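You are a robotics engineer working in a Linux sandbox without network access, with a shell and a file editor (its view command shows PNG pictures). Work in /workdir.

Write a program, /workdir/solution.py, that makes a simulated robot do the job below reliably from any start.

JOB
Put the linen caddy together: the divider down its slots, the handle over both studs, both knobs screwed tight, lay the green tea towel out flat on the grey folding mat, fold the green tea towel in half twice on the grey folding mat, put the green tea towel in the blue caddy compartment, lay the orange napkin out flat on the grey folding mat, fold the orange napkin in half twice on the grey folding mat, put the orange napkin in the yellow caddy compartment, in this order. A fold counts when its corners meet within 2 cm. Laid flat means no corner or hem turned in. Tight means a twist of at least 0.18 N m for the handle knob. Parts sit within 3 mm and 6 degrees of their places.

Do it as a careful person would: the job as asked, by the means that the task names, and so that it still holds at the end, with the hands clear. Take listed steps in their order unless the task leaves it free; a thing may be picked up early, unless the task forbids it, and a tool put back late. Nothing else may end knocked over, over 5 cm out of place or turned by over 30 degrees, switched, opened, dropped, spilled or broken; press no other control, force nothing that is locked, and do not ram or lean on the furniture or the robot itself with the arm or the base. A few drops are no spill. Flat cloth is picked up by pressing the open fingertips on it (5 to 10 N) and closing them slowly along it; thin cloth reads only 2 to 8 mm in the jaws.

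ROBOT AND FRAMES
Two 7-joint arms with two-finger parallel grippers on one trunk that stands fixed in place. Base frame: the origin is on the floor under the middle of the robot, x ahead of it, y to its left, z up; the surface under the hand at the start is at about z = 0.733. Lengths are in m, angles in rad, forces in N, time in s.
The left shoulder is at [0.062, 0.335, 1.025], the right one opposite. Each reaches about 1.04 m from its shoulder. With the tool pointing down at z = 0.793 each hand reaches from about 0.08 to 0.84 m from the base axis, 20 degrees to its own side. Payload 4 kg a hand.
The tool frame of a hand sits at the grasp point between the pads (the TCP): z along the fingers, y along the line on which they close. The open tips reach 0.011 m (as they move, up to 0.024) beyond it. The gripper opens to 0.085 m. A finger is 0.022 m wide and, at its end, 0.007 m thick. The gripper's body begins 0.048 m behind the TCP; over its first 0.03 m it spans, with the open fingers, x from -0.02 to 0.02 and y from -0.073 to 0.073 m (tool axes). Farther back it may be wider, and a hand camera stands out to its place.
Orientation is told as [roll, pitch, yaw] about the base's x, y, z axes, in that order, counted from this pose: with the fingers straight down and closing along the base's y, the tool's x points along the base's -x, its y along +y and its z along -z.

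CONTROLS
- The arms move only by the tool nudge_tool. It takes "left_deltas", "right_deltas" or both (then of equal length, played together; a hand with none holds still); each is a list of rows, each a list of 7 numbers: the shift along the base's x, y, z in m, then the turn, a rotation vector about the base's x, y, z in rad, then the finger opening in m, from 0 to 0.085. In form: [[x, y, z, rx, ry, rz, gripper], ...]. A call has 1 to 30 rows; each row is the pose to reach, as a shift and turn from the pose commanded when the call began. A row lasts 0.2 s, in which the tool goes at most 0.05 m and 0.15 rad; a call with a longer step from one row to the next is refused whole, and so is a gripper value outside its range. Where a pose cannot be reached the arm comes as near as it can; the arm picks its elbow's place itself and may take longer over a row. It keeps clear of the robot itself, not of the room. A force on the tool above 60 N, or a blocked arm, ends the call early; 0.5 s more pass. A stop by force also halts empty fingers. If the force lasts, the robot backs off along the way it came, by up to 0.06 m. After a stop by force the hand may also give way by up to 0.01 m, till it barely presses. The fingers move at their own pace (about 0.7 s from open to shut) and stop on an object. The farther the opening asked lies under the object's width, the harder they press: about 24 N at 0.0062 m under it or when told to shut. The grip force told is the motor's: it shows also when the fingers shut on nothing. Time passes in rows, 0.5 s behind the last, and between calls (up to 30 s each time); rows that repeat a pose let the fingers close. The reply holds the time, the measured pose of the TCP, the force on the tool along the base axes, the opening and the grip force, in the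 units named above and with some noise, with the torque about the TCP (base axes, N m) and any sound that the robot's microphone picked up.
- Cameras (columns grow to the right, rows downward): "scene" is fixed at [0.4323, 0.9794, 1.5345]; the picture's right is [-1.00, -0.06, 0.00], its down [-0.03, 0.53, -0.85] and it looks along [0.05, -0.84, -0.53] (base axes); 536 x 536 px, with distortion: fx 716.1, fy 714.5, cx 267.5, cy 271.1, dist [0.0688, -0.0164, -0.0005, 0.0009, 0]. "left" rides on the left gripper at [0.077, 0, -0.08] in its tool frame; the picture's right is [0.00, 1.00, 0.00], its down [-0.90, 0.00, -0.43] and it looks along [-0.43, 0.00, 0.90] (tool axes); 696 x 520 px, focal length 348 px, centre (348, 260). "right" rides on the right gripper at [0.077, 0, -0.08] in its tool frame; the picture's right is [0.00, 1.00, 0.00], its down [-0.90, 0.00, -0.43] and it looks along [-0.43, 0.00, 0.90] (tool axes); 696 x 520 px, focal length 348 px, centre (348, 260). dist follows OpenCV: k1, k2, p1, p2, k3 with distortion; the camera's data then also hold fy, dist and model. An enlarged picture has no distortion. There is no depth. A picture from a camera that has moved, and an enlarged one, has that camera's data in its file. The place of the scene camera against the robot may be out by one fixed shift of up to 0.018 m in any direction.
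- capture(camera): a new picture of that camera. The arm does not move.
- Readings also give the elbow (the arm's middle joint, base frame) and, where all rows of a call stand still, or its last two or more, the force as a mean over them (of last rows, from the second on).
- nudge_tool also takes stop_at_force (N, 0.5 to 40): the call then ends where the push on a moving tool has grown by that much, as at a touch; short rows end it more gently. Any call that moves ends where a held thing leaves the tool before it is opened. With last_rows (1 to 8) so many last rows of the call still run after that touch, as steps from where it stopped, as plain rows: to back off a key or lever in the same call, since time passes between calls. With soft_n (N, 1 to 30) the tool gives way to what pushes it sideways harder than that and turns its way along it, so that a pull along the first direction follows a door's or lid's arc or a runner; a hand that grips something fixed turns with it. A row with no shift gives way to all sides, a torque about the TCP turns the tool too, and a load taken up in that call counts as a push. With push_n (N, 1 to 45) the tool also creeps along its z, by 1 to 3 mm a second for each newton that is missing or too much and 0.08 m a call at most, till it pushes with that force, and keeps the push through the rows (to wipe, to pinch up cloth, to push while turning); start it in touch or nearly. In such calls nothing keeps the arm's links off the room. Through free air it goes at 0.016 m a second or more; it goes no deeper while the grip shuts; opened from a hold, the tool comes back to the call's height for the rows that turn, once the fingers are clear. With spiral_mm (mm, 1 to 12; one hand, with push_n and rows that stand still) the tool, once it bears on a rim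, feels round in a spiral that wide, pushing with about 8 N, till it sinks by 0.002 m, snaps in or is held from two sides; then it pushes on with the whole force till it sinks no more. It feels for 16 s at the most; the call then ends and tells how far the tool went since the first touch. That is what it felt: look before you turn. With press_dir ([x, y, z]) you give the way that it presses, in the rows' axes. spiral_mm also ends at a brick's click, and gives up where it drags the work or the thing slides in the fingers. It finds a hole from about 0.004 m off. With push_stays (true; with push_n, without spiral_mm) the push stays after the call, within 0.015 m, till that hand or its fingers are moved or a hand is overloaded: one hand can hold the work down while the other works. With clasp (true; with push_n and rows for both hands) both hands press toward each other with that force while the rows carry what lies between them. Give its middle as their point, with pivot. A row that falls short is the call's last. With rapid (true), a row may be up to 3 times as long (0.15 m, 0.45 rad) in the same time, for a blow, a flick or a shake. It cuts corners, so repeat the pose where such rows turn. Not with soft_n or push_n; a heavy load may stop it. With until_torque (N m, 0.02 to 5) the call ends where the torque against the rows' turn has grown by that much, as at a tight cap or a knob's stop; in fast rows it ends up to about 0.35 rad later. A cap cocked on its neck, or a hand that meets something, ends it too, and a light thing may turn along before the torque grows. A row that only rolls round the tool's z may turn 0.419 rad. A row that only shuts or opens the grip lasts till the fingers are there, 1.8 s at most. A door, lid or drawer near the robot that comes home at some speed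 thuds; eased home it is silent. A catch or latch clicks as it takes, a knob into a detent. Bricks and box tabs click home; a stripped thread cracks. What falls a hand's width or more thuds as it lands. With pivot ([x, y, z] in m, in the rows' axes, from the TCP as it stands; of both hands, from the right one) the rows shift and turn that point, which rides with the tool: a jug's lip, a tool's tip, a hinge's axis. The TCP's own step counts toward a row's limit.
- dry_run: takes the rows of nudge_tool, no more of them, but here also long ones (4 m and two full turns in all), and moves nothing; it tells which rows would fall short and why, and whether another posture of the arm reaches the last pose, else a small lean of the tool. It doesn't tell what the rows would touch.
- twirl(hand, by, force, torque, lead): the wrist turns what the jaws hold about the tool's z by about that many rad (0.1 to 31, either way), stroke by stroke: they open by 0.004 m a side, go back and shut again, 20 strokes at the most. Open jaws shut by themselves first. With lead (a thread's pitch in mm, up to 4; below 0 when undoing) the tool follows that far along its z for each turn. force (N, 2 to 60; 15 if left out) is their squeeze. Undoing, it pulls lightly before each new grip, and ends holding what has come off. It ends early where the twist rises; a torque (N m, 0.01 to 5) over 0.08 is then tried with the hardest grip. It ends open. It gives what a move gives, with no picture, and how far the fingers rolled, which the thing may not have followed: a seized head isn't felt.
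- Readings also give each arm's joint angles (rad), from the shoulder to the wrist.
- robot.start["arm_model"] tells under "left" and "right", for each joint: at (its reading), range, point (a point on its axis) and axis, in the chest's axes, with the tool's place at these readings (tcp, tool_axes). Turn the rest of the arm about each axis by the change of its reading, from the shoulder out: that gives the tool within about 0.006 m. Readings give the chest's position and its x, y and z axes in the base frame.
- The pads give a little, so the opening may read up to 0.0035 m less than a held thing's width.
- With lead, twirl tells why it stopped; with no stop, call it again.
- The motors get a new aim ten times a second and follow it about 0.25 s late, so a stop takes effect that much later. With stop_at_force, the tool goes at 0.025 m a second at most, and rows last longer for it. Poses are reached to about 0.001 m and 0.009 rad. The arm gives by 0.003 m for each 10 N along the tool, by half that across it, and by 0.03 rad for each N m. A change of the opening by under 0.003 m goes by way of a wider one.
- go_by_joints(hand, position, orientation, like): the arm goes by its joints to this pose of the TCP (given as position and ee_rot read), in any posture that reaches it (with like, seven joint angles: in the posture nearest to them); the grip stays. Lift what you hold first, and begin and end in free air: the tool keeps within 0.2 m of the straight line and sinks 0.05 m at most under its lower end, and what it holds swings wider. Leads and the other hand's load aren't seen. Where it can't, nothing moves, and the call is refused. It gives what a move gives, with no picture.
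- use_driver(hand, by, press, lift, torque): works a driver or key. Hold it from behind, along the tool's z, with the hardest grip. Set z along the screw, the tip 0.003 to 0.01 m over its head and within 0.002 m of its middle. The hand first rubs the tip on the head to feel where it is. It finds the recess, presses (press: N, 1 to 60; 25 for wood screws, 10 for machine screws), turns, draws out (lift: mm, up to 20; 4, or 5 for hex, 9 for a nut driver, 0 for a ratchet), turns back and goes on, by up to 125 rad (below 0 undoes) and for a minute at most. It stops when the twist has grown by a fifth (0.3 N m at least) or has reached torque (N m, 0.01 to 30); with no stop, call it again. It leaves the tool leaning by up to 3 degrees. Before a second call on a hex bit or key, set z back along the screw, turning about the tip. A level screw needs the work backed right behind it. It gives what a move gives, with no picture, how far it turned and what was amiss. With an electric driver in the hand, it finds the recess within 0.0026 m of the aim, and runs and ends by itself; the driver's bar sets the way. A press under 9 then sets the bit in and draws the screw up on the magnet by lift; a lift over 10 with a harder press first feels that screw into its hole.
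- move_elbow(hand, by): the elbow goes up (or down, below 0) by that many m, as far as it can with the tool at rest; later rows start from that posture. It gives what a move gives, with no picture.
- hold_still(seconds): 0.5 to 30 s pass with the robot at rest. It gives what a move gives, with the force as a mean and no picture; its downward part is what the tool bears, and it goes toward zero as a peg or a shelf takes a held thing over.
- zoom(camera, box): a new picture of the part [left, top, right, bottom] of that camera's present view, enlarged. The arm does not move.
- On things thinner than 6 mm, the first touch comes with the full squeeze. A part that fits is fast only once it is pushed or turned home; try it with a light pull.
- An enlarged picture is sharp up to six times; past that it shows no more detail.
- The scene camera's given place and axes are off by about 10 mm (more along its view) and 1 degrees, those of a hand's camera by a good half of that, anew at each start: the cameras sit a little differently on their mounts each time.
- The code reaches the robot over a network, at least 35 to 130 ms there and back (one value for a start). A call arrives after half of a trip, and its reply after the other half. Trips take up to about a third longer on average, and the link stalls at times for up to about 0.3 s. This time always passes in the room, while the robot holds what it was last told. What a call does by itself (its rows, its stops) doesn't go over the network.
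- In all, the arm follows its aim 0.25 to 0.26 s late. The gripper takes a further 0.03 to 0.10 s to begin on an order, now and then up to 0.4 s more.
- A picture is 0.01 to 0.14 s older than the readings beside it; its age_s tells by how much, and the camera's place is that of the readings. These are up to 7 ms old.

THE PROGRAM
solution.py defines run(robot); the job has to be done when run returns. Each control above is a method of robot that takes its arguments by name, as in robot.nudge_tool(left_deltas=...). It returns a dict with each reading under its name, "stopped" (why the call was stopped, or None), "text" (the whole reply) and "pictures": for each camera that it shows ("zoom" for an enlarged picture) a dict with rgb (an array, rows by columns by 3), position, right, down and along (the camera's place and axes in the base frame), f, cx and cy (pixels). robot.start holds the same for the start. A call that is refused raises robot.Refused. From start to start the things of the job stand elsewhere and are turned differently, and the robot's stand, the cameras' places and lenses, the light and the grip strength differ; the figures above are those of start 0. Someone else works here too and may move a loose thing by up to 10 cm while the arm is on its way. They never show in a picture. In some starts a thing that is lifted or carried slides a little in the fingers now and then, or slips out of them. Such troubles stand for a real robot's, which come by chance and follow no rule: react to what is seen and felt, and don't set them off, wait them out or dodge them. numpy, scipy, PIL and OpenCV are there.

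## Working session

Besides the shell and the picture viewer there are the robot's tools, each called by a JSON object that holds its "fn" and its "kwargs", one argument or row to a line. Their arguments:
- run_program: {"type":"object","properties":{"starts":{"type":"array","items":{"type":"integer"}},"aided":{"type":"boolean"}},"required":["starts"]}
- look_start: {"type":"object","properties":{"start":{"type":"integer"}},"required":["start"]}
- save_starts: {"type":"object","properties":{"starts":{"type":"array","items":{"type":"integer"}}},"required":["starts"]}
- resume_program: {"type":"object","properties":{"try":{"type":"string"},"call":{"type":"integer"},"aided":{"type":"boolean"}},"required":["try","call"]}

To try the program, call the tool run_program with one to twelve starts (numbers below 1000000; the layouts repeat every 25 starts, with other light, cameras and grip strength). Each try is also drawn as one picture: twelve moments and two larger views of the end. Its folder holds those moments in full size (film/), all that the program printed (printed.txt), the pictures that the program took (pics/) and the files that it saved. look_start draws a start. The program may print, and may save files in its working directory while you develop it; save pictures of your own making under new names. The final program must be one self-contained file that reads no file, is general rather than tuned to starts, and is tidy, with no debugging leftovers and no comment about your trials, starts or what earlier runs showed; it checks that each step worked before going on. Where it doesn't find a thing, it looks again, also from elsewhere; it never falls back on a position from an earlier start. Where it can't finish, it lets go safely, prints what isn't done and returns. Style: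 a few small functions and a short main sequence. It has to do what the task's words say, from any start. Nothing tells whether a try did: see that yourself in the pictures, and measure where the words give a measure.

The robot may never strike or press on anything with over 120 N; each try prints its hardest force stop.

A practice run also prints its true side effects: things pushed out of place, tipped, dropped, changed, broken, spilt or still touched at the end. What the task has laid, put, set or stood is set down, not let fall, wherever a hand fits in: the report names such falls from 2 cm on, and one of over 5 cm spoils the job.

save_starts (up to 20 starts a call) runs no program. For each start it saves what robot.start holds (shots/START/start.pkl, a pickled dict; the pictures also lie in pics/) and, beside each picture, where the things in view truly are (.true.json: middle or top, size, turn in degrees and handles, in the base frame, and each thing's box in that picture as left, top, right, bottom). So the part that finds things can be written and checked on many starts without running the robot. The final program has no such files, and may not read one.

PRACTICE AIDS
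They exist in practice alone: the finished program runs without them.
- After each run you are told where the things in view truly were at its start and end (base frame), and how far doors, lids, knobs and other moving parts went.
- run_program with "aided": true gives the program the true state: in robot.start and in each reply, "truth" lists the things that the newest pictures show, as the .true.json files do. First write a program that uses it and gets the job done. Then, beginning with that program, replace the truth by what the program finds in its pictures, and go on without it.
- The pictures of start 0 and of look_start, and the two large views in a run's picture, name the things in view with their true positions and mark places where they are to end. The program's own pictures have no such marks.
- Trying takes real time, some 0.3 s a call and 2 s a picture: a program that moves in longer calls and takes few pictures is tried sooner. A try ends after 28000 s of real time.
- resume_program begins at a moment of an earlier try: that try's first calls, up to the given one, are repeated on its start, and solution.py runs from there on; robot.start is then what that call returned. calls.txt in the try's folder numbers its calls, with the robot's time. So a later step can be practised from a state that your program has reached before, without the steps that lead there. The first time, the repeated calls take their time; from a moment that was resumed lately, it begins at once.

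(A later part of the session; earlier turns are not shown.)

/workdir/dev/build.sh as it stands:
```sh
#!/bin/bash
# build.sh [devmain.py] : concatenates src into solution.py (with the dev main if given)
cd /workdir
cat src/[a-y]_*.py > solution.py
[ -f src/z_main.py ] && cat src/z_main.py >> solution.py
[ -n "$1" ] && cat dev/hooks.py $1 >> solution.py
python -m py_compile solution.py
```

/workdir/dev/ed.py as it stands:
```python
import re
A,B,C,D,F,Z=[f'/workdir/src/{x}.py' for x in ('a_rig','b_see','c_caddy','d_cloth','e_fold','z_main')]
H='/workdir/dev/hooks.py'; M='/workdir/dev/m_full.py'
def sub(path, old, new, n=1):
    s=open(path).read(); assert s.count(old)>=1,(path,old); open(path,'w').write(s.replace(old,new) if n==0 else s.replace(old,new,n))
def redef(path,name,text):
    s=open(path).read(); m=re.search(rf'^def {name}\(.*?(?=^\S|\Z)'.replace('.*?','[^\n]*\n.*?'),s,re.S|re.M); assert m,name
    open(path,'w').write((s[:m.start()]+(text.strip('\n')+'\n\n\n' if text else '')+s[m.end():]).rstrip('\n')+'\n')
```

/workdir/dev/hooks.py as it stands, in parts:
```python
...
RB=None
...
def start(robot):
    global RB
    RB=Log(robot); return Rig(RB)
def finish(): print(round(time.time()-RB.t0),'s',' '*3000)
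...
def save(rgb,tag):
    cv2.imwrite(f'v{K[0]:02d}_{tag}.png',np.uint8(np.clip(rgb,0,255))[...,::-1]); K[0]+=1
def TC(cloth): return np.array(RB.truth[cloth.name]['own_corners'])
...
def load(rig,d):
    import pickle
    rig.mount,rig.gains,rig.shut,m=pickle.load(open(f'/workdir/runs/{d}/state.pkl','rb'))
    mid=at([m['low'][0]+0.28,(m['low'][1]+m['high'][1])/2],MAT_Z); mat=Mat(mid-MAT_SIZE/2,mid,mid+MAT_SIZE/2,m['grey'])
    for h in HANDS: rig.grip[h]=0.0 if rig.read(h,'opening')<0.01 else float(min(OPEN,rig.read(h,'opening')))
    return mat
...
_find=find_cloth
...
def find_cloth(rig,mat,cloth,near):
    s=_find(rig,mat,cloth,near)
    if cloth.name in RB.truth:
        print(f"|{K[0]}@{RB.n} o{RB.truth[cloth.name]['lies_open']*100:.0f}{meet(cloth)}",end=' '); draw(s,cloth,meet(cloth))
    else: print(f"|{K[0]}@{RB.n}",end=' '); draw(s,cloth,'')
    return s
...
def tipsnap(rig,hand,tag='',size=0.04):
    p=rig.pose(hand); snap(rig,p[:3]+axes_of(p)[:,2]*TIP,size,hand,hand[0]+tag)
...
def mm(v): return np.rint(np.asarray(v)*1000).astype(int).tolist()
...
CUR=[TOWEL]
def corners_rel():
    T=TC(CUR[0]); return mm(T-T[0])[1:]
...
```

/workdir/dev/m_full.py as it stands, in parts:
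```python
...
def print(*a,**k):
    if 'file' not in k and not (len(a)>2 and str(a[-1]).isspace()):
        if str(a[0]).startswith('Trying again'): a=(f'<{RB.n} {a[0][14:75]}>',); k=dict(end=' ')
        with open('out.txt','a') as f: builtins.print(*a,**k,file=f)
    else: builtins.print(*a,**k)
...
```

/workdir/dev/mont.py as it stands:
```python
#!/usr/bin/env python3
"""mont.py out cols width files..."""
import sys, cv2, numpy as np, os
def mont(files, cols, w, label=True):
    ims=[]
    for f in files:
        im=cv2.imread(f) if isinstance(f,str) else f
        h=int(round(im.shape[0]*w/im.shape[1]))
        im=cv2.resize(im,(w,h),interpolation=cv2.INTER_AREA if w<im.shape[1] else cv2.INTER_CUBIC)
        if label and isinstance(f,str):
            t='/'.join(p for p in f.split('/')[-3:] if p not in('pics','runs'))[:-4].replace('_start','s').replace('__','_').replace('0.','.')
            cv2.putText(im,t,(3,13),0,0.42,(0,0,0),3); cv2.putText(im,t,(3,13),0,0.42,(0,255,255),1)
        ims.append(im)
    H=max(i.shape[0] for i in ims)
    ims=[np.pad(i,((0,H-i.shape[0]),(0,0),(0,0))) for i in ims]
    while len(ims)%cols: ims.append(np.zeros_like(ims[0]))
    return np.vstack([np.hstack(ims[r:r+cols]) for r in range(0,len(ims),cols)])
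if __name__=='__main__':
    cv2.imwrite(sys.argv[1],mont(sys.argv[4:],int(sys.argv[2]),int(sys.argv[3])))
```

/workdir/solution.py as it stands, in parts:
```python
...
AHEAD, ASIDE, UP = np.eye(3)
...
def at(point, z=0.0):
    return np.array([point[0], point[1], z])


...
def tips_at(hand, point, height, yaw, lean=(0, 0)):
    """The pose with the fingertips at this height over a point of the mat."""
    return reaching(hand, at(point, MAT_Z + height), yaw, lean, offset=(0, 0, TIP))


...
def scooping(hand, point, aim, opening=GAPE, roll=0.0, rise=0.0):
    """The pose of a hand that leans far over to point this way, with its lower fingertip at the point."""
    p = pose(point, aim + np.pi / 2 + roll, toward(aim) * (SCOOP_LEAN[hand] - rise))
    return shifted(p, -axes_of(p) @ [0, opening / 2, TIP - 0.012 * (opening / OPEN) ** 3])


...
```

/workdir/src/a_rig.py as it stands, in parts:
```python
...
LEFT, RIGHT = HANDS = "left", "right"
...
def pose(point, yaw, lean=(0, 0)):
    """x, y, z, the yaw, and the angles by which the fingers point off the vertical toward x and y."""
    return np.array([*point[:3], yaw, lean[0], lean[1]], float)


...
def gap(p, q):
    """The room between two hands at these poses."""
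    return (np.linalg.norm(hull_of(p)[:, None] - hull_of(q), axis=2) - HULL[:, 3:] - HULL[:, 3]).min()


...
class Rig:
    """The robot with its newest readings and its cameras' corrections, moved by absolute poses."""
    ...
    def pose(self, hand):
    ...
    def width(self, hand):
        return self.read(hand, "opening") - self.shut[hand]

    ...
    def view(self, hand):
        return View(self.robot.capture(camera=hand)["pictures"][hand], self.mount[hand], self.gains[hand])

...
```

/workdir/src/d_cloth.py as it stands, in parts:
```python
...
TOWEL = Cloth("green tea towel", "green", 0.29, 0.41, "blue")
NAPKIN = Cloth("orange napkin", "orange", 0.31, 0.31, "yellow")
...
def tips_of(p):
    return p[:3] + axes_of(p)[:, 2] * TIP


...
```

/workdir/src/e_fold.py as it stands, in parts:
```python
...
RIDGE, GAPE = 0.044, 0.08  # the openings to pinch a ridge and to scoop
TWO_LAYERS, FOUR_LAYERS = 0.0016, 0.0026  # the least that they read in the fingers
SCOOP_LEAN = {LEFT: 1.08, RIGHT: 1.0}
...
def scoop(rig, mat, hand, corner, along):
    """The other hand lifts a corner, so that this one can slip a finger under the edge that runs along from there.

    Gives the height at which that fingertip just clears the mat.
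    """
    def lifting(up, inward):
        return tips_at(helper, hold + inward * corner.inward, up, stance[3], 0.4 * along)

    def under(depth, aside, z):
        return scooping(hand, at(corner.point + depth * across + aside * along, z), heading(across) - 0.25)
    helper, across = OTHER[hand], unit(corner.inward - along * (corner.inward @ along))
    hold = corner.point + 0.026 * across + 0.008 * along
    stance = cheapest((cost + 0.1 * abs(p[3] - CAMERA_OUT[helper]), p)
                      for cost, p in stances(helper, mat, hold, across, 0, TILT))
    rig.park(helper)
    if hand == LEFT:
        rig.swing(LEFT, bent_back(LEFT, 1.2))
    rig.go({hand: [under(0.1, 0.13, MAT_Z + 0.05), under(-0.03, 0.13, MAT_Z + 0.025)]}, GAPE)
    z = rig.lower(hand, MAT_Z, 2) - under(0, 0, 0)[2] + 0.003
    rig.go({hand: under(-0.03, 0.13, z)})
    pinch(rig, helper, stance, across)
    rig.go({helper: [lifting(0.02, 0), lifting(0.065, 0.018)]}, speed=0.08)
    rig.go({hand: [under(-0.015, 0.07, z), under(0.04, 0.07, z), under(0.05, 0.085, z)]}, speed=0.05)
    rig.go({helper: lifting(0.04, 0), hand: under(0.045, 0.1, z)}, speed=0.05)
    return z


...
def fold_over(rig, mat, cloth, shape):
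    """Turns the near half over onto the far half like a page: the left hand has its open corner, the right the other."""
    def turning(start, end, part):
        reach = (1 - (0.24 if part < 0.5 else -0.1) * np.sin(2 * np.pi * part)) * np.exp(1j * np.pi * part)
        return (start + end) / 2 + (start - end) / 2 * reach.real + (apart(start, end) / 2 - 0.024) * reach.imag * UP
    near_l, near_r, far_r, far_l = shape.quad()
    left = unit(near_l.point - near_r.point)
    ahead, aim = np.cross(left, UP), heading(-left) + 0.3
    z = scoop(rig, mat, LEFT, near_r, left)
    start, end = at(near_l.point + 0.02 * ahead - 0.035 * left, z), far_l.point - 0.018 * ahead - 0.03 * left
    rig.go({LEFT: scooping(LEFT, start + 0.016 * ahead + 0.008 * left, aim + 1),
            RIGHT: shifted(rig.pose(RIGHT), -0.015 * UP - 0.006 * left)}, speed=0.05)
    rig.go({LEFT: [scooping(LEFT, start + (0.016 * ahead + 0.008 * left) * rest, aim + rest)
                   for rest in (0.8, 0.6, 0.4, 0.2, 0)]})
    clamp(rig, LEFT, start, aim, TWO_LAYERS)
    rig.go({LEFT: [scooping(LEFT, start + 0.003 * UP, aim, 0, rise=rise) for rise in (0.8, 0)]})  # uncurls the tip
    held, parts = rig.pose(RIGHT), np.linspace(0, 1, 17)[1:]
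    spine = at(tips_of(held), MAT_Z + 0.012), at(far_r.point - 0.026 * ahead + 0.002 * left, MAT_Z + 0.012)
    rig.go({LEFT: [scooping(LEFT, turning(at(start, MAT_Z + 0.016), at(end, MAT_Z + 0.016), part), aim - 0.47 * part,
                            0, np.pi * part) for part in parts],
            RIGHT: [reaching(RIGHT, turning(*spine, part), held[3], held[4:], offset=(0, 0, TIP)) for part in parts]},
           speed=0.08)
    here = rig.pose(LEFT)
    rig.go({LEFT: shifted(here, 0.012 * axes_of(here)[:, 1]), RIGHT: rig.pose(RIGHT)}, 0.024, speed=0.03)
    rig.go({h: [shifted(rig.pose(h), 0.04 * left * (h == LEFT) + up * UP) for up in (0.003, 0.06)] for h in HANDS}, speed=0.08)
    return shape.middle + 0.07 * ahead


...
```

{"fn": "resume_program", "kwargs": {
  "try": "042_start11",
  "call": 329,
  "aided": true
}}

```text
start 11: the program ran to its end; ended at 851 s after 43 calls; force stops 0; side effects: orange napkin is still touched; picture: runs/103_start11/film.png
truly, at the start (base frame, m): caddy divider middle [0.327, -0.205, 0.761], turned 87.0 degrees; caddy handle middle [0.584, -0.222, 0.741], turned 6.0 degrees; handle knob middle [0.362, -0.456, 0.744], turned 138.0 degrees; handle knob middle [0.505, -0.376, 0.744], turned 36.0 degrees; green tea towel middle [0.294, 0.027, 0.747], its own corners [[0.287, 0.116, 0.731], [0.251, 0.057, 0.733], [0.389, -0.057, 0.734], [0.313, 0.005, 0.781]], 26% lying open; grey folding mat top [0.5, -0.285, 0.733], turned -90.0 degrees; blue caddy compartment top [0.378, -0.645, 0.736], turned -90.0 degrees; orange napkin middle [0.58, 0.085, 0.746], its own corners [[0.623, 0.095, 0.732], [0.668, 0.046, 0.734], [0.582, -0.029, 0.731], [0.518, 0.2, 0.732]], 31% lying open; yellow caddy compartment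 top [0.621, -0.645, 0.736], turned -90.0 degrees; linen caddy middle [0.49, -0.645, 0.805], turned -90.0 degrees; fountain tower middle [0.44, 0.278, 0.797], turned -90.0 degrees; fountain auger middle [0.535, 0.297, 0.819], turned -90.0 degrees; small tier middle [0.325, 0.293, 0.743], turned -90.0 degrees
truly, at the end (base frame, m): caddy divider middle [0.51, -0.646, 0.764], turned 90.0 degrees; caddy handle middle [0.51, -0.645, 0.858], turned 90.0 degrees; handle knob middle [0.51, -0.762, 0.883], turned 138.0 degrees; handle knob middle [0.51, -0.528, 0.883], turned 36.0 degrees; green tea towel middle [0.363, -0.644, 0.747], its own corners [[0.303, -0.749, 0.737], [0.275, -0.54, 0.75], [0.256, -0.543, 0.771], [0.269, -0.743, 0.751]], 32% lying open; grey folding mat top [0.5, -0.285, 0.733], turned -90.0 degrees; blue caddy compartment top [0.378, -0.644, 0.736], turned -90.0 degrees; orange napkin middle [0.54, -0.161, 0.736], its own corners [[0.695, -0.089, 0.738], [0.691, -0.085, 0.737], [0.379, -0.1, 0.756], [0.384, -0.095, 0.734]], 50% lying open; yellow caddy compartment top [0.621, -0.645, 0.736], turned -90.0 degrees; fountain tower middle [0.44, 0.278, 0.797], turned -90.0 degrees; small tier middle [0.325, 0.293, 0.743], turned -90.0 degrees; linen caddy middle [0.49, -0.644, 0.805], turned -90.0 degrees; peg stand middle [0.535, 0.297, 0.741], turned -90.0 degrees; fountain auger middle [0.535, 0.297, 0.819], turned -90.0 degrees
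```

```bash
cd /workdir; cut -c1-300 runs/103_start11/printed.txt | grep -v '^ *$'; cat dev/last.sh; dev/last.sh 8 4 450
```

```text
23:13:39
l6.0 r2.0 |0@21 o51_m6,12 |1@28 o50_m13,6 r6.9  recent call last):
  File "solution.py", line 1341, in run
    shape=find_cloth(rig,mat,cloth,fold_over(rig,mat,cloth,shape)); print(corners_rel())
                                   ~~~~~~~~~^^^^^^^^^^^^^^^^^^^^^
  File "solution.py", line 1078, in fold_over
    clamp(rig, LEFT, start, aim, TWO_LAYERS)
    ~~~~~^^^^^^^^^^^^^^^^^^^^^^^^^^^^^^^^^^^
  File "solution.py", line 1061, in clamp
    raise Failed("not all layers are in the fingers")
<run_path>.Failed: not all layers are in the fingers
104 s                                                                                                                                                                                                                                                                                                       
#!/bin/bash
# last.sh n cols width : prints and montages the newest n runs
cd /workdir; rm -f view/a.png
ds=$(ls -dt runs/* | head -${1:-1} | sort -V)
for d in $ds; do echo $d; sed "s/, /,/g; s/  */ /g" $d/printed.txt | cut -c1-${W:-260}; done
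f=$(for d in $ds; do ls $d/v*.png 2>/dev/null; done)
[ -n "$f" ] && dev/mont.py view/a.png ${2:-4} ${3:-420} $f
date
runs/098_start103
2522 s 
runs/098_start107
2539 s 
runs/098_start118
2530 s 
runs/099_start111
22:48:59
-1/0/7 68/2/34 -2/10/2 19/11/11
|4@19 o97 -1/0/6 63/0/24 1/9/5 22/14/13
[CADDY 29 [-4,-12,14] spread] |9@37 o96 -2/0/5 60/2/24 -3/9/5 24/13/14
45 s 
runs/100_start11
23:03:06
l4.7 r2.1 |0@21 o50_m4,8 |1@28 o51_m4,8 r1.5 Traceback (most recent call last):
 File "solution.py",line 1330,in run
 shape=find_cloth(rig,mat,cloth,fold_over(rig,mat,cloth,shape)); print(corners_rel())
 ~~~~~~~~~^^^^^^^^^^^^^^^^^^^^^
 File "solution.py",line 1060,in fold_over
 clamp(rig,LEFT,start,aim,2)
 ~~~~~^^^^^^^^^^^^^^^^^^^^^^^^^^
 File "solution.py",line 1043,in clamp
 raise Failed("not all layers are in the fingers")
<run_path>.Failed: not all layers are in the fingers

126 s 
runs/101_start111
|0@3 o97 a-1/0/6 d67/2/34 c-2/10/2 b19/11/11
r1.8 l1.6 t37 |1@21 o96 b26/0/18 c42/1/17 d75/7/38 a2/1/9
|5@38 o98 b26/0/18 c42/1/18 d4/19/5 a1/3/8
pe,0) if min(apart(c.tip,d) for c in w[1][0].values())<0.08 and shape.run(w[1][0][LEFT].index,w[1][0][RIGHT].index)<0.6))
 ~~~~~~~~^^^^^^^^^^^^^^^^^^^^^^^^^^^^^^^^^^^^^^^^^^^^^^^^^^^^^^^^^^^^^^^^^^^^^^^^^^^^^^^^^^^^^^^^^^^^^^^^^^^^^^^^^^^^^^^^^^^^^^^^^^^^^^^^^^^^^^^^^^^^^^^^^^^^^^^^^^^
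 File "solution.py",line 745,in cheapest
 raise Failed("the cloth lies where the hands cannot get at it")
<run_path>.Failed: the cloth lies where the hands cannot get at it

79 s 
runs/102_start111
23:12:12
|0@14 o96 a-3/0/5 d73/1/31 c-2/9/1 b23/14/14
l2.5 r7.6 hifted(poses[hand],0.06 * UP) for hand in HANDS},speed=0.1)
 ~~~~~~^^^^^^^^^^^^^^^^^^^^^^^^^^^^^^^^^^^^^^^^^^^^^^^^^^^^^^^^^^^^^^^^^^^^^^
 File "solution.py",line 1326,in go2
 else: _go(self,paths,*a,**k)
 ~~~^^^^^^^^^^^^^^^^^^^
 File "solution.py",line 182,in go
 raise Failed(f"a move was cut short ({self.last['stopped']})")
<run_path>.Failed: a move was cut short (stopped in row 3 (right hand): the held thing left the tool; the commanded pose is now the measured one)

46 s 
runs/103_start11
23:13:39
l6.0 r2.0 |0@21 o51_m6,12 |1@28 o50_m13,6 r6.9 recent call last):
 File "solution.py",line 1341,in run
 shape=find_cloth(rig,mat,cloth,fold_over(rig,mat,cloth,shape)); print(corners_rel())
 ~~~~~~~~~^^^^^^^^^^^^^^^^^^^^^
 File "solution.py",line 1078,in fold_over
 clamp(rig,LEFT,start,aim,TWO_LAYERS)
 ~~~~~^^^^^^^^^^^^^^^^^^^^^^^^^^^^^^^^^^^
 File "solution.py",line 1061,in clamp
 raise Failed("not all layers are in the fingers")
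<run_path>.Failed: not all layers are in the fingers

104 s 
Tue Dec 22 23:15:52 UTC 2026
```

```bash
cd /workdir; cut -c1-250 runs/103_start11/log.txt | tail -8; head -3 runs/103_start11/calls.txt | cut -c1-200; cat > dev/m_h.py <<'E'
_go=Rig.go
def go2(self,paths,*a,**k):
    if len(paths)==2 and len(paths[LEFT])==16:
        self.view(RIGHT); T=TC(CUR[0]); print('arc0',mm(T-tips_of(self.pose(LEFT))))
        for i in range(0,16,4):
            _go(self,{h:p[i:i+4] for h,p in paths.items()},*a,**k); save(self.view(RIGHT).rgb,'arc'); print('arc',mm((TC(CUR[0])-T)[T[:,0].argmax()]),mm((TC(CUR[0])-tips_of(self.pose(LEFT)))[T[:,0].argmin()]))
    else:
        _go(self,paths,*a,**k)
        if PICS and self.grip[RIGHT]==0 and self.grip[LEFT]==GAPE: tipsnap(self,LEFT,'s',0.08)
    g=gap(self.pose(LEFT),self.pose(RIGHT))
    if g<0.01: print('gap',mm(g))
Rig.go=go2; PICS=True
_clamp=clamp
def clamp(rig,hand,*a):
    try: _clamp(rig,hand,*a)
    except Failed: pass
    print('c',round(rig.width(hand)*1000,2)); tipsnap(rig,hand,'c',0.06)
def run(robot):
    rig=start(robot); print(time.strftime('%X'))
    try:
        mat=load(rig,'042_start11'); rig.view(RIGHT)
        cloth=CUR[0]=TOWEL if RB.truth[TOWEL.name]['centre'][1]>mat.low[1] and RB.truth[TOWEL.name]['lies_open']>0.45 else NAPKIN
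        shape=_find(rig,mat,cloth,np.array(RB.truth[cloth.name]['centre']))
        if shape.area>0.08:
            for step in (fold_hanging,turn_sideways): shape=find_cloth(rig,mat,cloth,step(rig,mat,cloth,shape))
        shape=find_cloth(rig,mat,cloth,fold_over(rig,mat,cloth,shape)); print(corners_rel())
    except Exception: print(traceback.format_exc(chain=False)[-500:])
    finish()
E
dev/build.sh dev/m_h.py
```

```text
36 t=833.7 (1.5s) nudge_tool {'right_deltas': 1,'stop_at_force': 3} | R p[0.3824,-0.2267,0.7562] r[-0.045,-0.002,1.609] F[-0.1,0.2,1.4] M[-0.02,0.04,0.01] o0.0425 g0.1 q7=-1.229 STOP:stopped in row 1 (right hand): the force on the tool changed by as 
37 t=836.1 (3.5s) nudge_tool {'push_n': 6,'right_deltas': 9} | R p[0.4037,-0.2254,0.7586] r[-0.047,-0.002,1.609] F[-0.6,1.3,4.5] M[0.03,0.02,0.01] o0.0069 g3.7 q7=-1.243
38 t=838.2 (3.2s) nudge_tool {'right_deltas': 6} | R p[0.4199,-0.2251,0.8178] r[0.0,-0.401,1.604] F[0.1,-0.1,0.5] M[-0.04,0.01,-0.01] o0.0014 g24.4 q7=-0.897
39 t=841.6 (4.8s) nudge_tool {'left_deltas': 14} | L p[0.4344,-0.1517,0.7863] r[-1.08,-0.002,1.353] F[-0.1,0.7,0.2] M[-0.02,0.0,0.01] o0.0805 g0.1 q7=1.745
40 t=843.0 (2.2s) nudge_tool {'right_deltas': 3,'left_deltas': 3} | L p[0.4291,-0.1366,0.7843] r[-1.08,-0.002,1.353] F[-0.1,0.3,0.0] M[0.0,0.03,-0.01] o0.0805 g0.0 q7=1.682 | R p[0.4072,-0.2349,0.7942] r[0.0,-0.401,1.604] F[0.0,0.5,-0.4] M[0.02,0.03,
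41 t=844.6 (2.4s) nudge_tool {'left_deltas': 4,'right_deltas': 4} | L p[0.4204,-0.1077,0.783] r[-1.075,0.005,1.337] F[-0.1,0.5,-0.5] M[0.01,-0.03,-0.01] o0.0805 g0.0 q7=1.546 | R p[0.4059,-0.2415,0.7786] r[0.0,-0.401,1.604] F[-0.1,0.0,0.6] M[0.0,0.02
42 t=848.2 (5.4s) nudge_tool {'left_deltas': 15} | L p[0.3987,-0.1203,0.7858] r[-1.082,0.0,0.332] F[0.7,0.2,0.0] M[-0.05,0.02,0.0] o0.0805 g0.0 q7=1.346
43 t=850.5 (3.3s) nudge_tool {'left_deltas': 8} | L p[0.3895,-0.0957,0.7573] r[-1.081,-0.003,0.333] F[-0.4,0.5,-0.1] M[-0.02,0.01,-0.02] o0.0016 g30.1 q7=1.421
1 5.0 s nudge_tool
2 12.6 s go_by_joints
3 14.0 s nudge_tool
```

{"fn": "resume_program", "kwargs": {
  "try": "103_start11",
  "call": 28,
  "aided": true
}}

```text
start 11: the program ran to its end; ended at 99 s after 13 calls; force stops 0; side effects: fountain tower tipped; fountain tower was pushed out of place; orange napkin is still touched; picture: runs/104_start11/film.png
truly, at the start (base frame, m): caddy divider middle [0.327, -0.205, 0.761], turned 87.0 degrees; caddy handle middle [0.584, -0.222, 0.741], turned 6.0 degrees; handle knob middle [0.362, -0.456, 0.744], turned 138.0 degrees; handle knob middle [0.505, -0.376, 0.744], turned 36.0 degrees; green tea towel middle [0.294, 0.027, 0.747], its own corners [[0.287, 0.116, 0.731], [0.251, 0.057, 0.733], [0.389, -0.057, 0.734], [0.313, 0.005, 0.781]], 26% lying open; grey folding mat top [0.5, -0.285, 0.733], turned -90.0 degrees; blue caddy compartment top [0.378, -0.645, 0.736], turned -90.0 degrees; orange napkin middle [0.58, 0.085, 0.746], its own corners [[0.623, 0.095, 0.732], [0.668, 0.046, 0.734], [0.582, -0.029, 0.731], [0.518, 0.2, 0.732]], 31% lying open; yellow caddy compartment top [0.621, -0.645, 0.736], turned -90.0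 degrees; linen caddy middle [0.49, -0.645, 0.805], turned -90.0 degrees; fountain tower middle [0.44, 0.278, 0.797], turned -90.0 degrees; fountain auger middle [0.535, 0.297, 0.819], turned -90.0 degrees; small tier middle [0.325, 0.293, 0.743], turned -90.0 degrees
truly, at the end (base frame, m): caddy divider middle [0.327, -0.205, 0.761], turned 87.0 degrees; caddy handle middle [0.584, -0.222, 0.741], turned 6.0 degrees; handle knob middle [0.362, -0.456, 0.744], turned 138.0 degrees; handle knob middle [0.505, -0.376, 0.744], turned 36.0 degrees; green tea towel middle [0.294, 0.027, 0.747], its own corners [[0.287, 0.116, 0.731], [0.251, 0.057, 0.733], [0.389, -0.057, 0.734], [0.313, 0.005, 0.781]], 26% lying open; grey folding mat top [0.5, -0.285, 0.733], turned -90.0 degrees; blue caddy compartment top [0.378, -0.645, 0.736], turned -90.0 degrees; orange napkin middle [0.58, 0.085, 0.745], its own corners [[0.625, 0.095, 0.731], [0.668, 0.046, 0.732], [0.581, -0.03, 0.731], [0.517, 0.2, 0.732]], 31% lying open; yellow caddy compartment top [0.621, -0.645, 0.736], turned -90.0 degrees; fountain auger middle [0.535, 0.297, 0.819], turned -90.0 degrees; peg stand middle [0.535, 0.297, 0.741], turned -90.0 degrees; fountain tower middle [0.359, 0.324, 0.75], turned -125.0 degrees; medium tier middle [0.425, 0.383, 0.743], turned -90.0 degrees; small tier middle [0.325, 0.292, 0.743], turned -90.0 degrees; auger cap middle [0.53, 0.398, 0.742], turned -90.0 degrees; leaflet middle [0.689, 0.533, 0.863], turned -90.0 degrees
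```

```bash
cd /workdir; dev/last.sh 1 4 450
```

```text
runs/104_start11
23:16:43
r0.1 e "solution.py",line 1047,in scoop
 pinch(rig,helper,stance,across)
 ~~~~~^^^^^^^^^^^^^^^^^^^^^^^^^^^^^
 File "solution.py",line 777,in pinch
 gather(rig,{hand: slide},opening,6)
 ~~~~~~^^^^^^^^^^^^^^^^^^^^^^^^^^^^^^^^
 File "solution.py",line 1225,in gather
 try: return _gather(rig,slides,*a,**k)
 ~~~~~~~^^^^^^^^^^^^^^^^^^^
 File "solution.py",line 765,in gather
 raise Failed("the pinch took no cloth")
<run_path>.Failed: the pinch took no cloth

21 s 
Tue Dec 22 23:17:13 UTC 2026
```

View /workdir/view/a.png

```text
The path /workdir/view/a.png does not exist. Please provide a valid path.
```

{"fn": "resume_program", "kwargs": {
  "try": "042_start11",
  "call": 329,
  "aided": true
}}

```text
start 11: the program ran to its end; ended at 884 s after 71 calls; force stops 0; side effects: none; picture: runs/105_start11/film.png
truly, at the start (base frame, m): caddy divider middle [0.327, -0.205, 0.761], turned 87.0 degrees; caddy handle middle [0.584, -0.222, 0.741], turned 6.0 degrees; handle knob middle [0.362, -0.456, 0.744], turned 138.0 degrees; handle knob middle [0.505, -0.376, 0.744], turned 36.0 degrees; green tea towel middle [0.294, 0.027, 0.747], its own corners [[0.287, 0.116, 0.731], [0.251, 0.057, 0.733], [0.389, -0.057, 0.734], [0.313, 0.005, 0.781]], 26% lying open; grey folding mat top [0.5, -0.285, 0.733], turned -90.0 degrees; blue caddy compartment top [0.378, -0.645, 0.736], turned -90.0 degrees; orange napkin middle [0.58, 0.085, 0.746], its own corners [[0.623, 0.095, 0.732], [0.668, 0.046, 0.734], [0.582, -0.029, 0.731], [0.518, 0.2, 0.732]], 31% lying open; yellow caddy compartment top [0.621, -0.645, 0.736], turned -90.0 degrees; linen caddy middle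 [0.49, -0.645, 0.805], turned -90.0 degrees; fountain tower middle [0.44, 0.278, 0.797], turned -90.0 degrees; fountain auger middle [0.535, 0.297, 0.819], turned -90.0 degrees; small tier middle [0.325, 0.293, 0.743], turned -90.0 degrees
truly, at the end (base frame, m): caddy divider middle [0.51, -0.646, 0.764], turned 90.0 degrees; caddy handle middle [0.51, -0.645, 0.858], turned 90.0 degrees; handle knob middle [0.51, -0.762, 0.883], turned 138.0 degrees; handle knob middle [0.51, -0.528, 0.883], turned 36.0 degrees; green tea towel middle [0.363, -0.644, 0.747], its own corners [[0.303, -0.749, 0.737], [0.275, -0.54, 0.75], [0.256, -0.543, 0.771], [0.269, -0.743, 0.751]], 32% lying open; grey folding mat top [0.5, -0.285, 0.733], turned -90.0 degrees; blue caddy compartment top [0.378, -0.644, 0.736], turned -90.0 degrees; orange napkin middle [0.618, -0.164, 0.738], its own corners [[0.69, -0.078, 0.736], [0.683, -0.075, 0.736], [0.706, -0.1, 0.734], [0.537, -0.208, 0.734]], 26% lying open; yellow caddy compartment top [0.621, -0.645, 0.736], turned -90.0 degrees; fountain tower middle [0.44, 0.278, 0.797], turned -90.0 degrees; fountain crown middle [0.3, 0.398, 0.742], turned -90.0 degrees; tier spacer middle [0.29, 0.492, 0.738], turned -90.0 degrees; medium tier middle [0.425, 0.383, 0.743], turned -90.0 degrees; fountain auger middle [0.535, 0.297, 0.819], turned -90.0 degrees; tier spacer middle [0.29, 0.572, 0.738], turned -90.0 degrees; small tier middle [0.325, 0.293, 0.743], turned -90.0 degrees
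```

```bash
cd /workdir; dev/last.sh 1 4 450
```

```text
runs/105_start11
23:17:26
l7.2 r2.2 |0@21 o50_m5,9 |1@28 o50_m9,9 r2.0 c 1.3
arc0 [[294,31,-8],[287,34,-10],[-25,2,5],[-17,18,-12]]
arc [0,0,0] [-16,-1,20]
arc [0,0,0] [0,-2,25]
arc [0,0,0] [15,1,19]
arc [-2,5,0] [23,6,5]
|12@71 o26 [[-7,3,0],[16,-22,-2],[-153,-130,-2]]
153 s 
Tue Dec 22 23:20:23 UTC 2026
```

View /workdir/view/a.png

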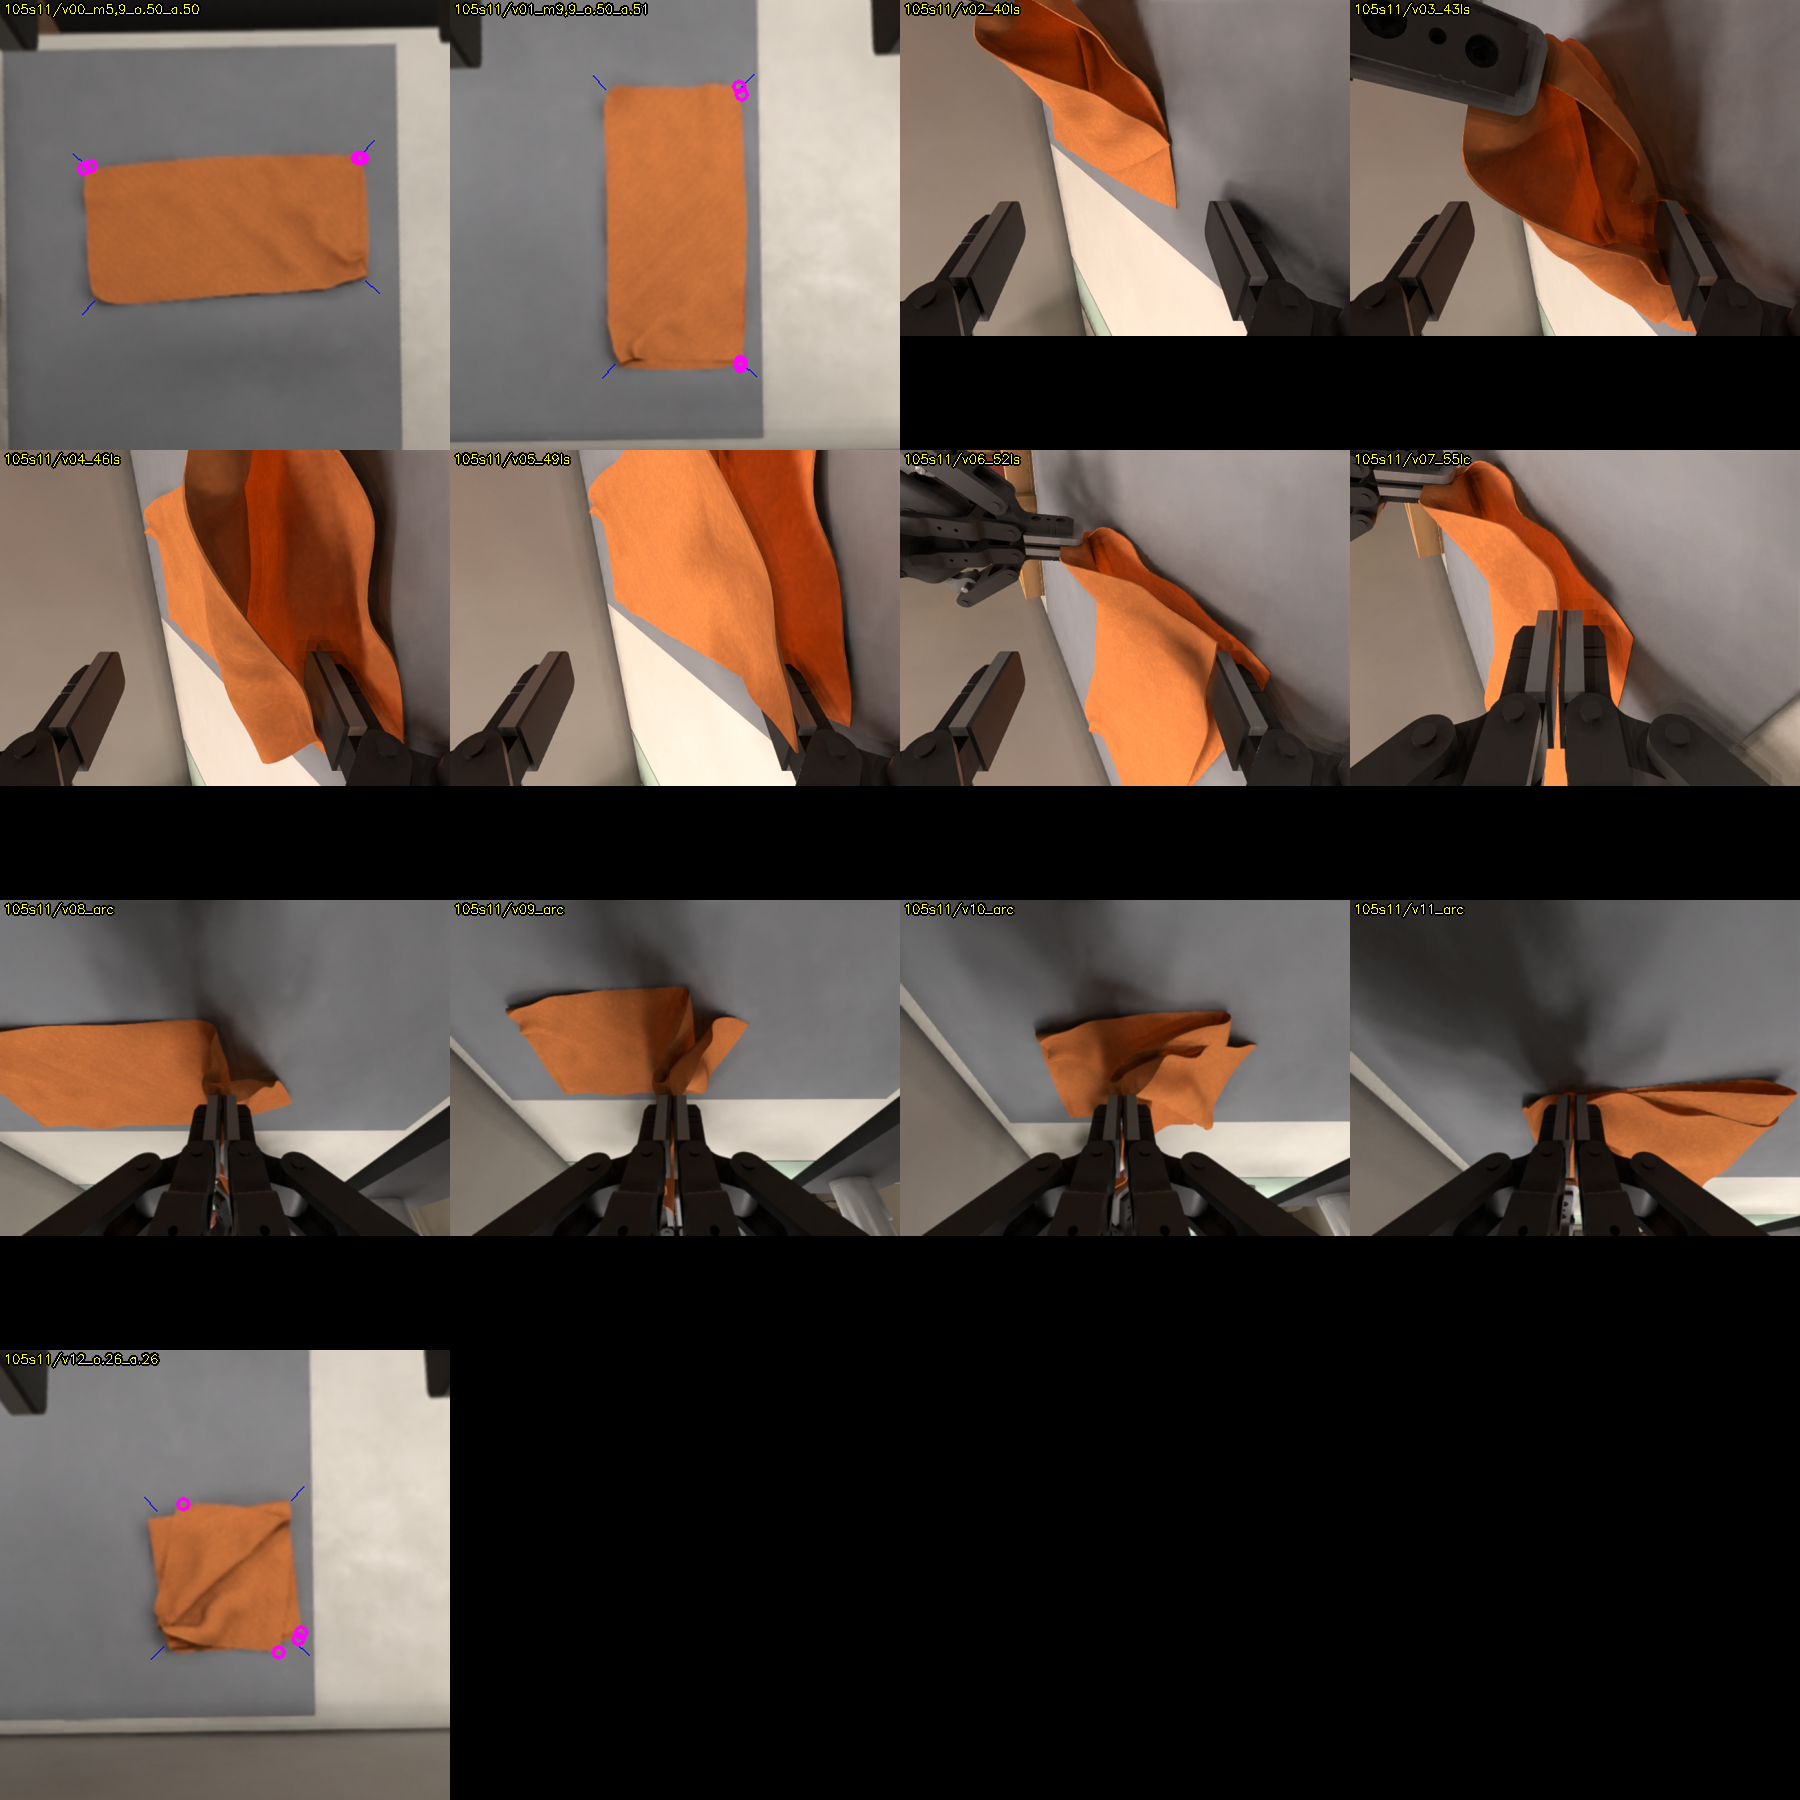

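```bash
cd /workdir; dev/build.sh; python - <<'E'
from solution import *
c=np.array([0.385,-0.235,0]); across=AHEAD; along=ASIDE
for lean in (0.4,0.55):
  for up in (0.055,0.065):
    H=tips_at(RIGHT,c+0.026*across+0.008*along+0.013*across,up,np.pi/2,lean*along)
    for az in (0.25,0.4):
      print(lean,up,az,[(a,d,round(1000*gap(H,scooping(LEFT,at(c+d*across+a*along,0.738),-az)))) for a in (0.04,0.05,0.07) for d in (0.045,0.06)])
E
```

```text
0.4 0.055 0.25 [(0.04, 0.045, 7), (0.04, 0.06, -1), (0.05, 0.045, 8), (0.05, 0.06, 1), (0.07, 0.045, 16), (0.07, 0.06, 8)]
0.4 0.055 0.4 [(0.04, 0.045, 5), (0.04, 0.06, 5), (0.05, 0.045, 14), (0.05, 0.06, 9), (0.07, 0.045, 28), (0.07, 0.06, 20)]
0.4 0.065 0.25 [(0.04, 0.045, 12), (0.04, 0.06, 8), (0.05, 0.045, 16), (0.05, 0.06, 7), (0.07, 0.045, 21), (0.07, 0.06, 6)]
0.4 0.065 0.4 [(0.04, 0.045, 9), (0.04, 0.06, 14), (0.05, 0.045, 18), (0.05, 0.06, 14), (0.07, 0.045, 32), (0.07, 0.06, 18)]
0.55 0.055 0.25 [(0.04, 0.045, 4), (0.04, 0.06, -4), (0.05, 0.045, 8), (0.05, 0.06, 0), (0.07, 0.045, 19), (0.07, 0.06, 9)]
0.55 0.055 0.4 [(0.04, 0.045, 7), (0.04, 0.06, 5), (0.05, 0.045, 16), (0.05, 0.06, 11), (0.07, 0.045, 32), (0.07, 0.06, 21)]
0.55 0.065 0.25 [(0.04, 0.045, 12), (0.04, 0.06, 5), (0.05, 0.045, 15), (0.05, 0.06, 7), (0.07, 0.045, 22), (0.07, 0.06, 7)]
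0.55 0.065 0.4 [(0.04, 0.045, 10), (0.04, 0.06, 13), (0.05, 0.045, 19), (0.05, 0.06, 14), (0.07, 0.045, 33), (0.07, 0.06, 19)]
```

```bash
cd /workdir; python - <<'E'
import sys; sys.path.insert(0,'dev')
from ed import *
sub(F,"[under(-0.015, 0.07, z), under(0.04, 0.07, z), under(0.05, 0.085, z)]","[under(-0.02, 0.043, z), under(0.05, 0.043, z), under(0.055, 0.07, z)]")
sub(F,"far_l.point - 0.018 * ahead - 0.03 * left","far_l.point - 0.028 * ahead - 0.02 * left")
E
dev/build.sh dev/m_h.py
```

```text
(no output)
```

{"fn": "resume_program", "kwargs": {
  "try": "042_start11",
  "call": 329,
  "aided": true
}}

```text
start 11: the program ran to its end; ended at 877 s after 70 calls; force stops 0; side effects: none; picture: runs/106_start11/film.png
truly, at the start (base frame, m): caddy divider middle [0.327, -0.205, 0.761], turned 87.0 degrees; caddy handle middle [0.584, -0.222, 0.741], turned 6.0 degrees; handle knob middle [0.362, -0.456, 0.744], turned 138.0 degrees; handle knob middle [0.505, -0.376, 0.744], turned 36.0 degrees; green tea towel middle [0.294, 0.027, 0.747], its own corners [[0.287, 0.116, 0.731], [0.251, 0.057, 0.733], [0.389, -0.057, 0.734], [0.313, 0.005, 0.781]], 26% lying open; grey folding mat top [0.5, -0.285, 0.733], turned -90.0 degrees; blue caddy compartment top [0.378, -0.645, 0.736], turned -90.0 degrees; orange napkin middle [0.58, 0.085, 0.746], its own corners [[0.623, 0.095, 0.732], [0.668, 0.046, 0.734], [0.582, -0.029, 0.731], [0.518, 0.2, 0.732]], 31% lying open; yellow caddy compartment top [0.621, -0.645, 0.736], turned -90.0 degrees; linen caddy middle [0.49, -0.645, 0.805], turned -90.0 degrees; fountain tower middle [0.44, 0.278, 0.797], turned -90.0 degrees; fountain auger middle [0.535, 0.297, 0.819], turned -90.0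 degrees; small tier middle [0.325, 0.293, 0.743], turned -90.0 degrees
truly, at the end (base frame, m): caddy divider middle [0.51, -0.646, 0.764], turned 90.0 degrees; caddy handle middle [0.51, -0.645, 0.858], turned 90.0 degrees; handle knob middle [0.51, -0.762, 0.883], turned 138.0 degrees; handle knob middle [0.51, -0.528, 0.883], turned 36.0 degrees; green tea towel middle [0.363, -0.644, 0.747], its own corners [[0.303, -0.749, 0.737], [0.275, -0.54, 0.75], [0.256, -0.543, 0.771], [0.269, -0.743, 0.751]], 32% lying open; grey folding mat top [0.5, -0.285, 0.733], turned -90.0 degrees; blue caddy compartment top [0.378, -0.644, 0.736], turned -90.0 degrees; orange napkin middle [0.623, -0.154, 0.737], its own corners [[0.684, -0.078, 0.736], [0.682, -0.07, 0.736], [0.689, -0.075, 0.737], [0.688, -0.075, 0.741]], 26% lying open; yellow caddy compartment top [0.621, -0.645, 0.736], turned -90.0 degrees; fountain tower middle [0.44, 0.278, 0.797], turned -90.0 degrees; fountain crown middle [0.3, 0.398, 0.742], turned -90.0 degrees; tier spacer middle [0.29, 0.492, 0.738], turned -90.0 degrees; medium tier middle [0.425, 0.383, 0.743], turned -90.0 degrees; fountain auger middle [0.535, 0.297, 0.819], turned -90.0 degrees; small tier middle [0.325, 0.293, 0.743], turned -90.0 degrees; auger cap middle [0.53, 0.398, 0.742], turned -90.0 degrees
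```

```bash
cd /workdir; dev/last.sh 1 5 360
```

```text
runs/106_start11
23:21:04
l5.0 r1.7 |0@20 o52_m10,8 |1@27 o51_m9,9 r1.7 gap 6
c 1.7
arc0 [[288,44,-8],[285,53,-8],[-23,9,10],[-17,13,10]]
arc [0,0,0] [-14,7,19]
arc [0,0,0] [-1,9,23]
arc [1,0,0] [12,12,19]
arc [0,0,0] [17,14,8]
|12@70 o26_m9 [[-2,8,0],[5,3,1],[4,3,5]]
161 s 
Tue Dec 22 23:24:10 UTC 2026
```

View /workdir/view/a.png

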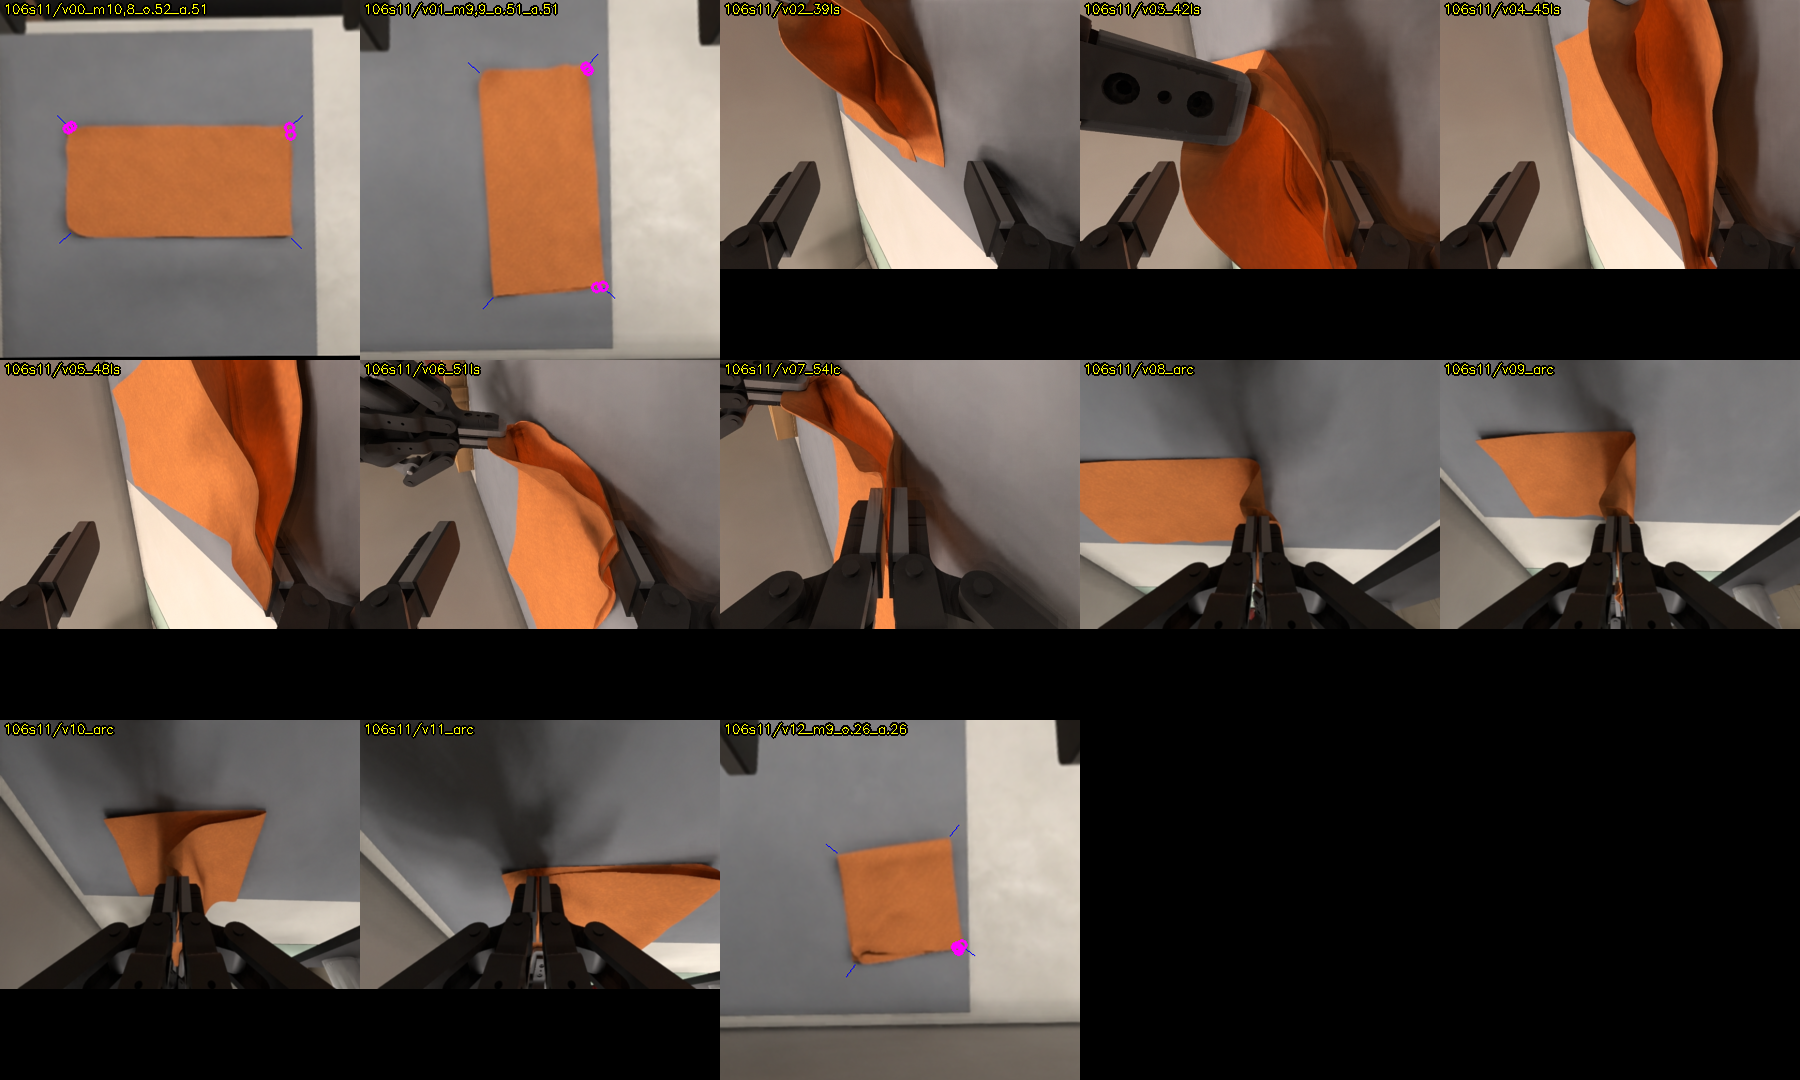

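```bash
cd /workdir; python - <<'E'
import sys; sys.path.insert(0,'dev')
from ed import *
sub(F,"at(near_l.point + 0.02 * ahead - 0.035 * left, z), far_l.point - 0.028 * ahead - 0.02 * left","at(near_l.point + 0.02 * ahead - 0.042 * left, z), far_l.point - 0.033 * ahead - 0.026 * left")
sub(F,"0.0016, 0.0026","0.0015, 0.0026")
E
ls runs/098_*/v*_F*.png runs/098_*/v*_IN*.png | wc -l; dev/mont.py view/a.png 6 300 $(ls runs/098_*/v*_F*.png | head -12) $(ls runs/098_*/v*_IN*.png | head -6)
```

```text
17
```

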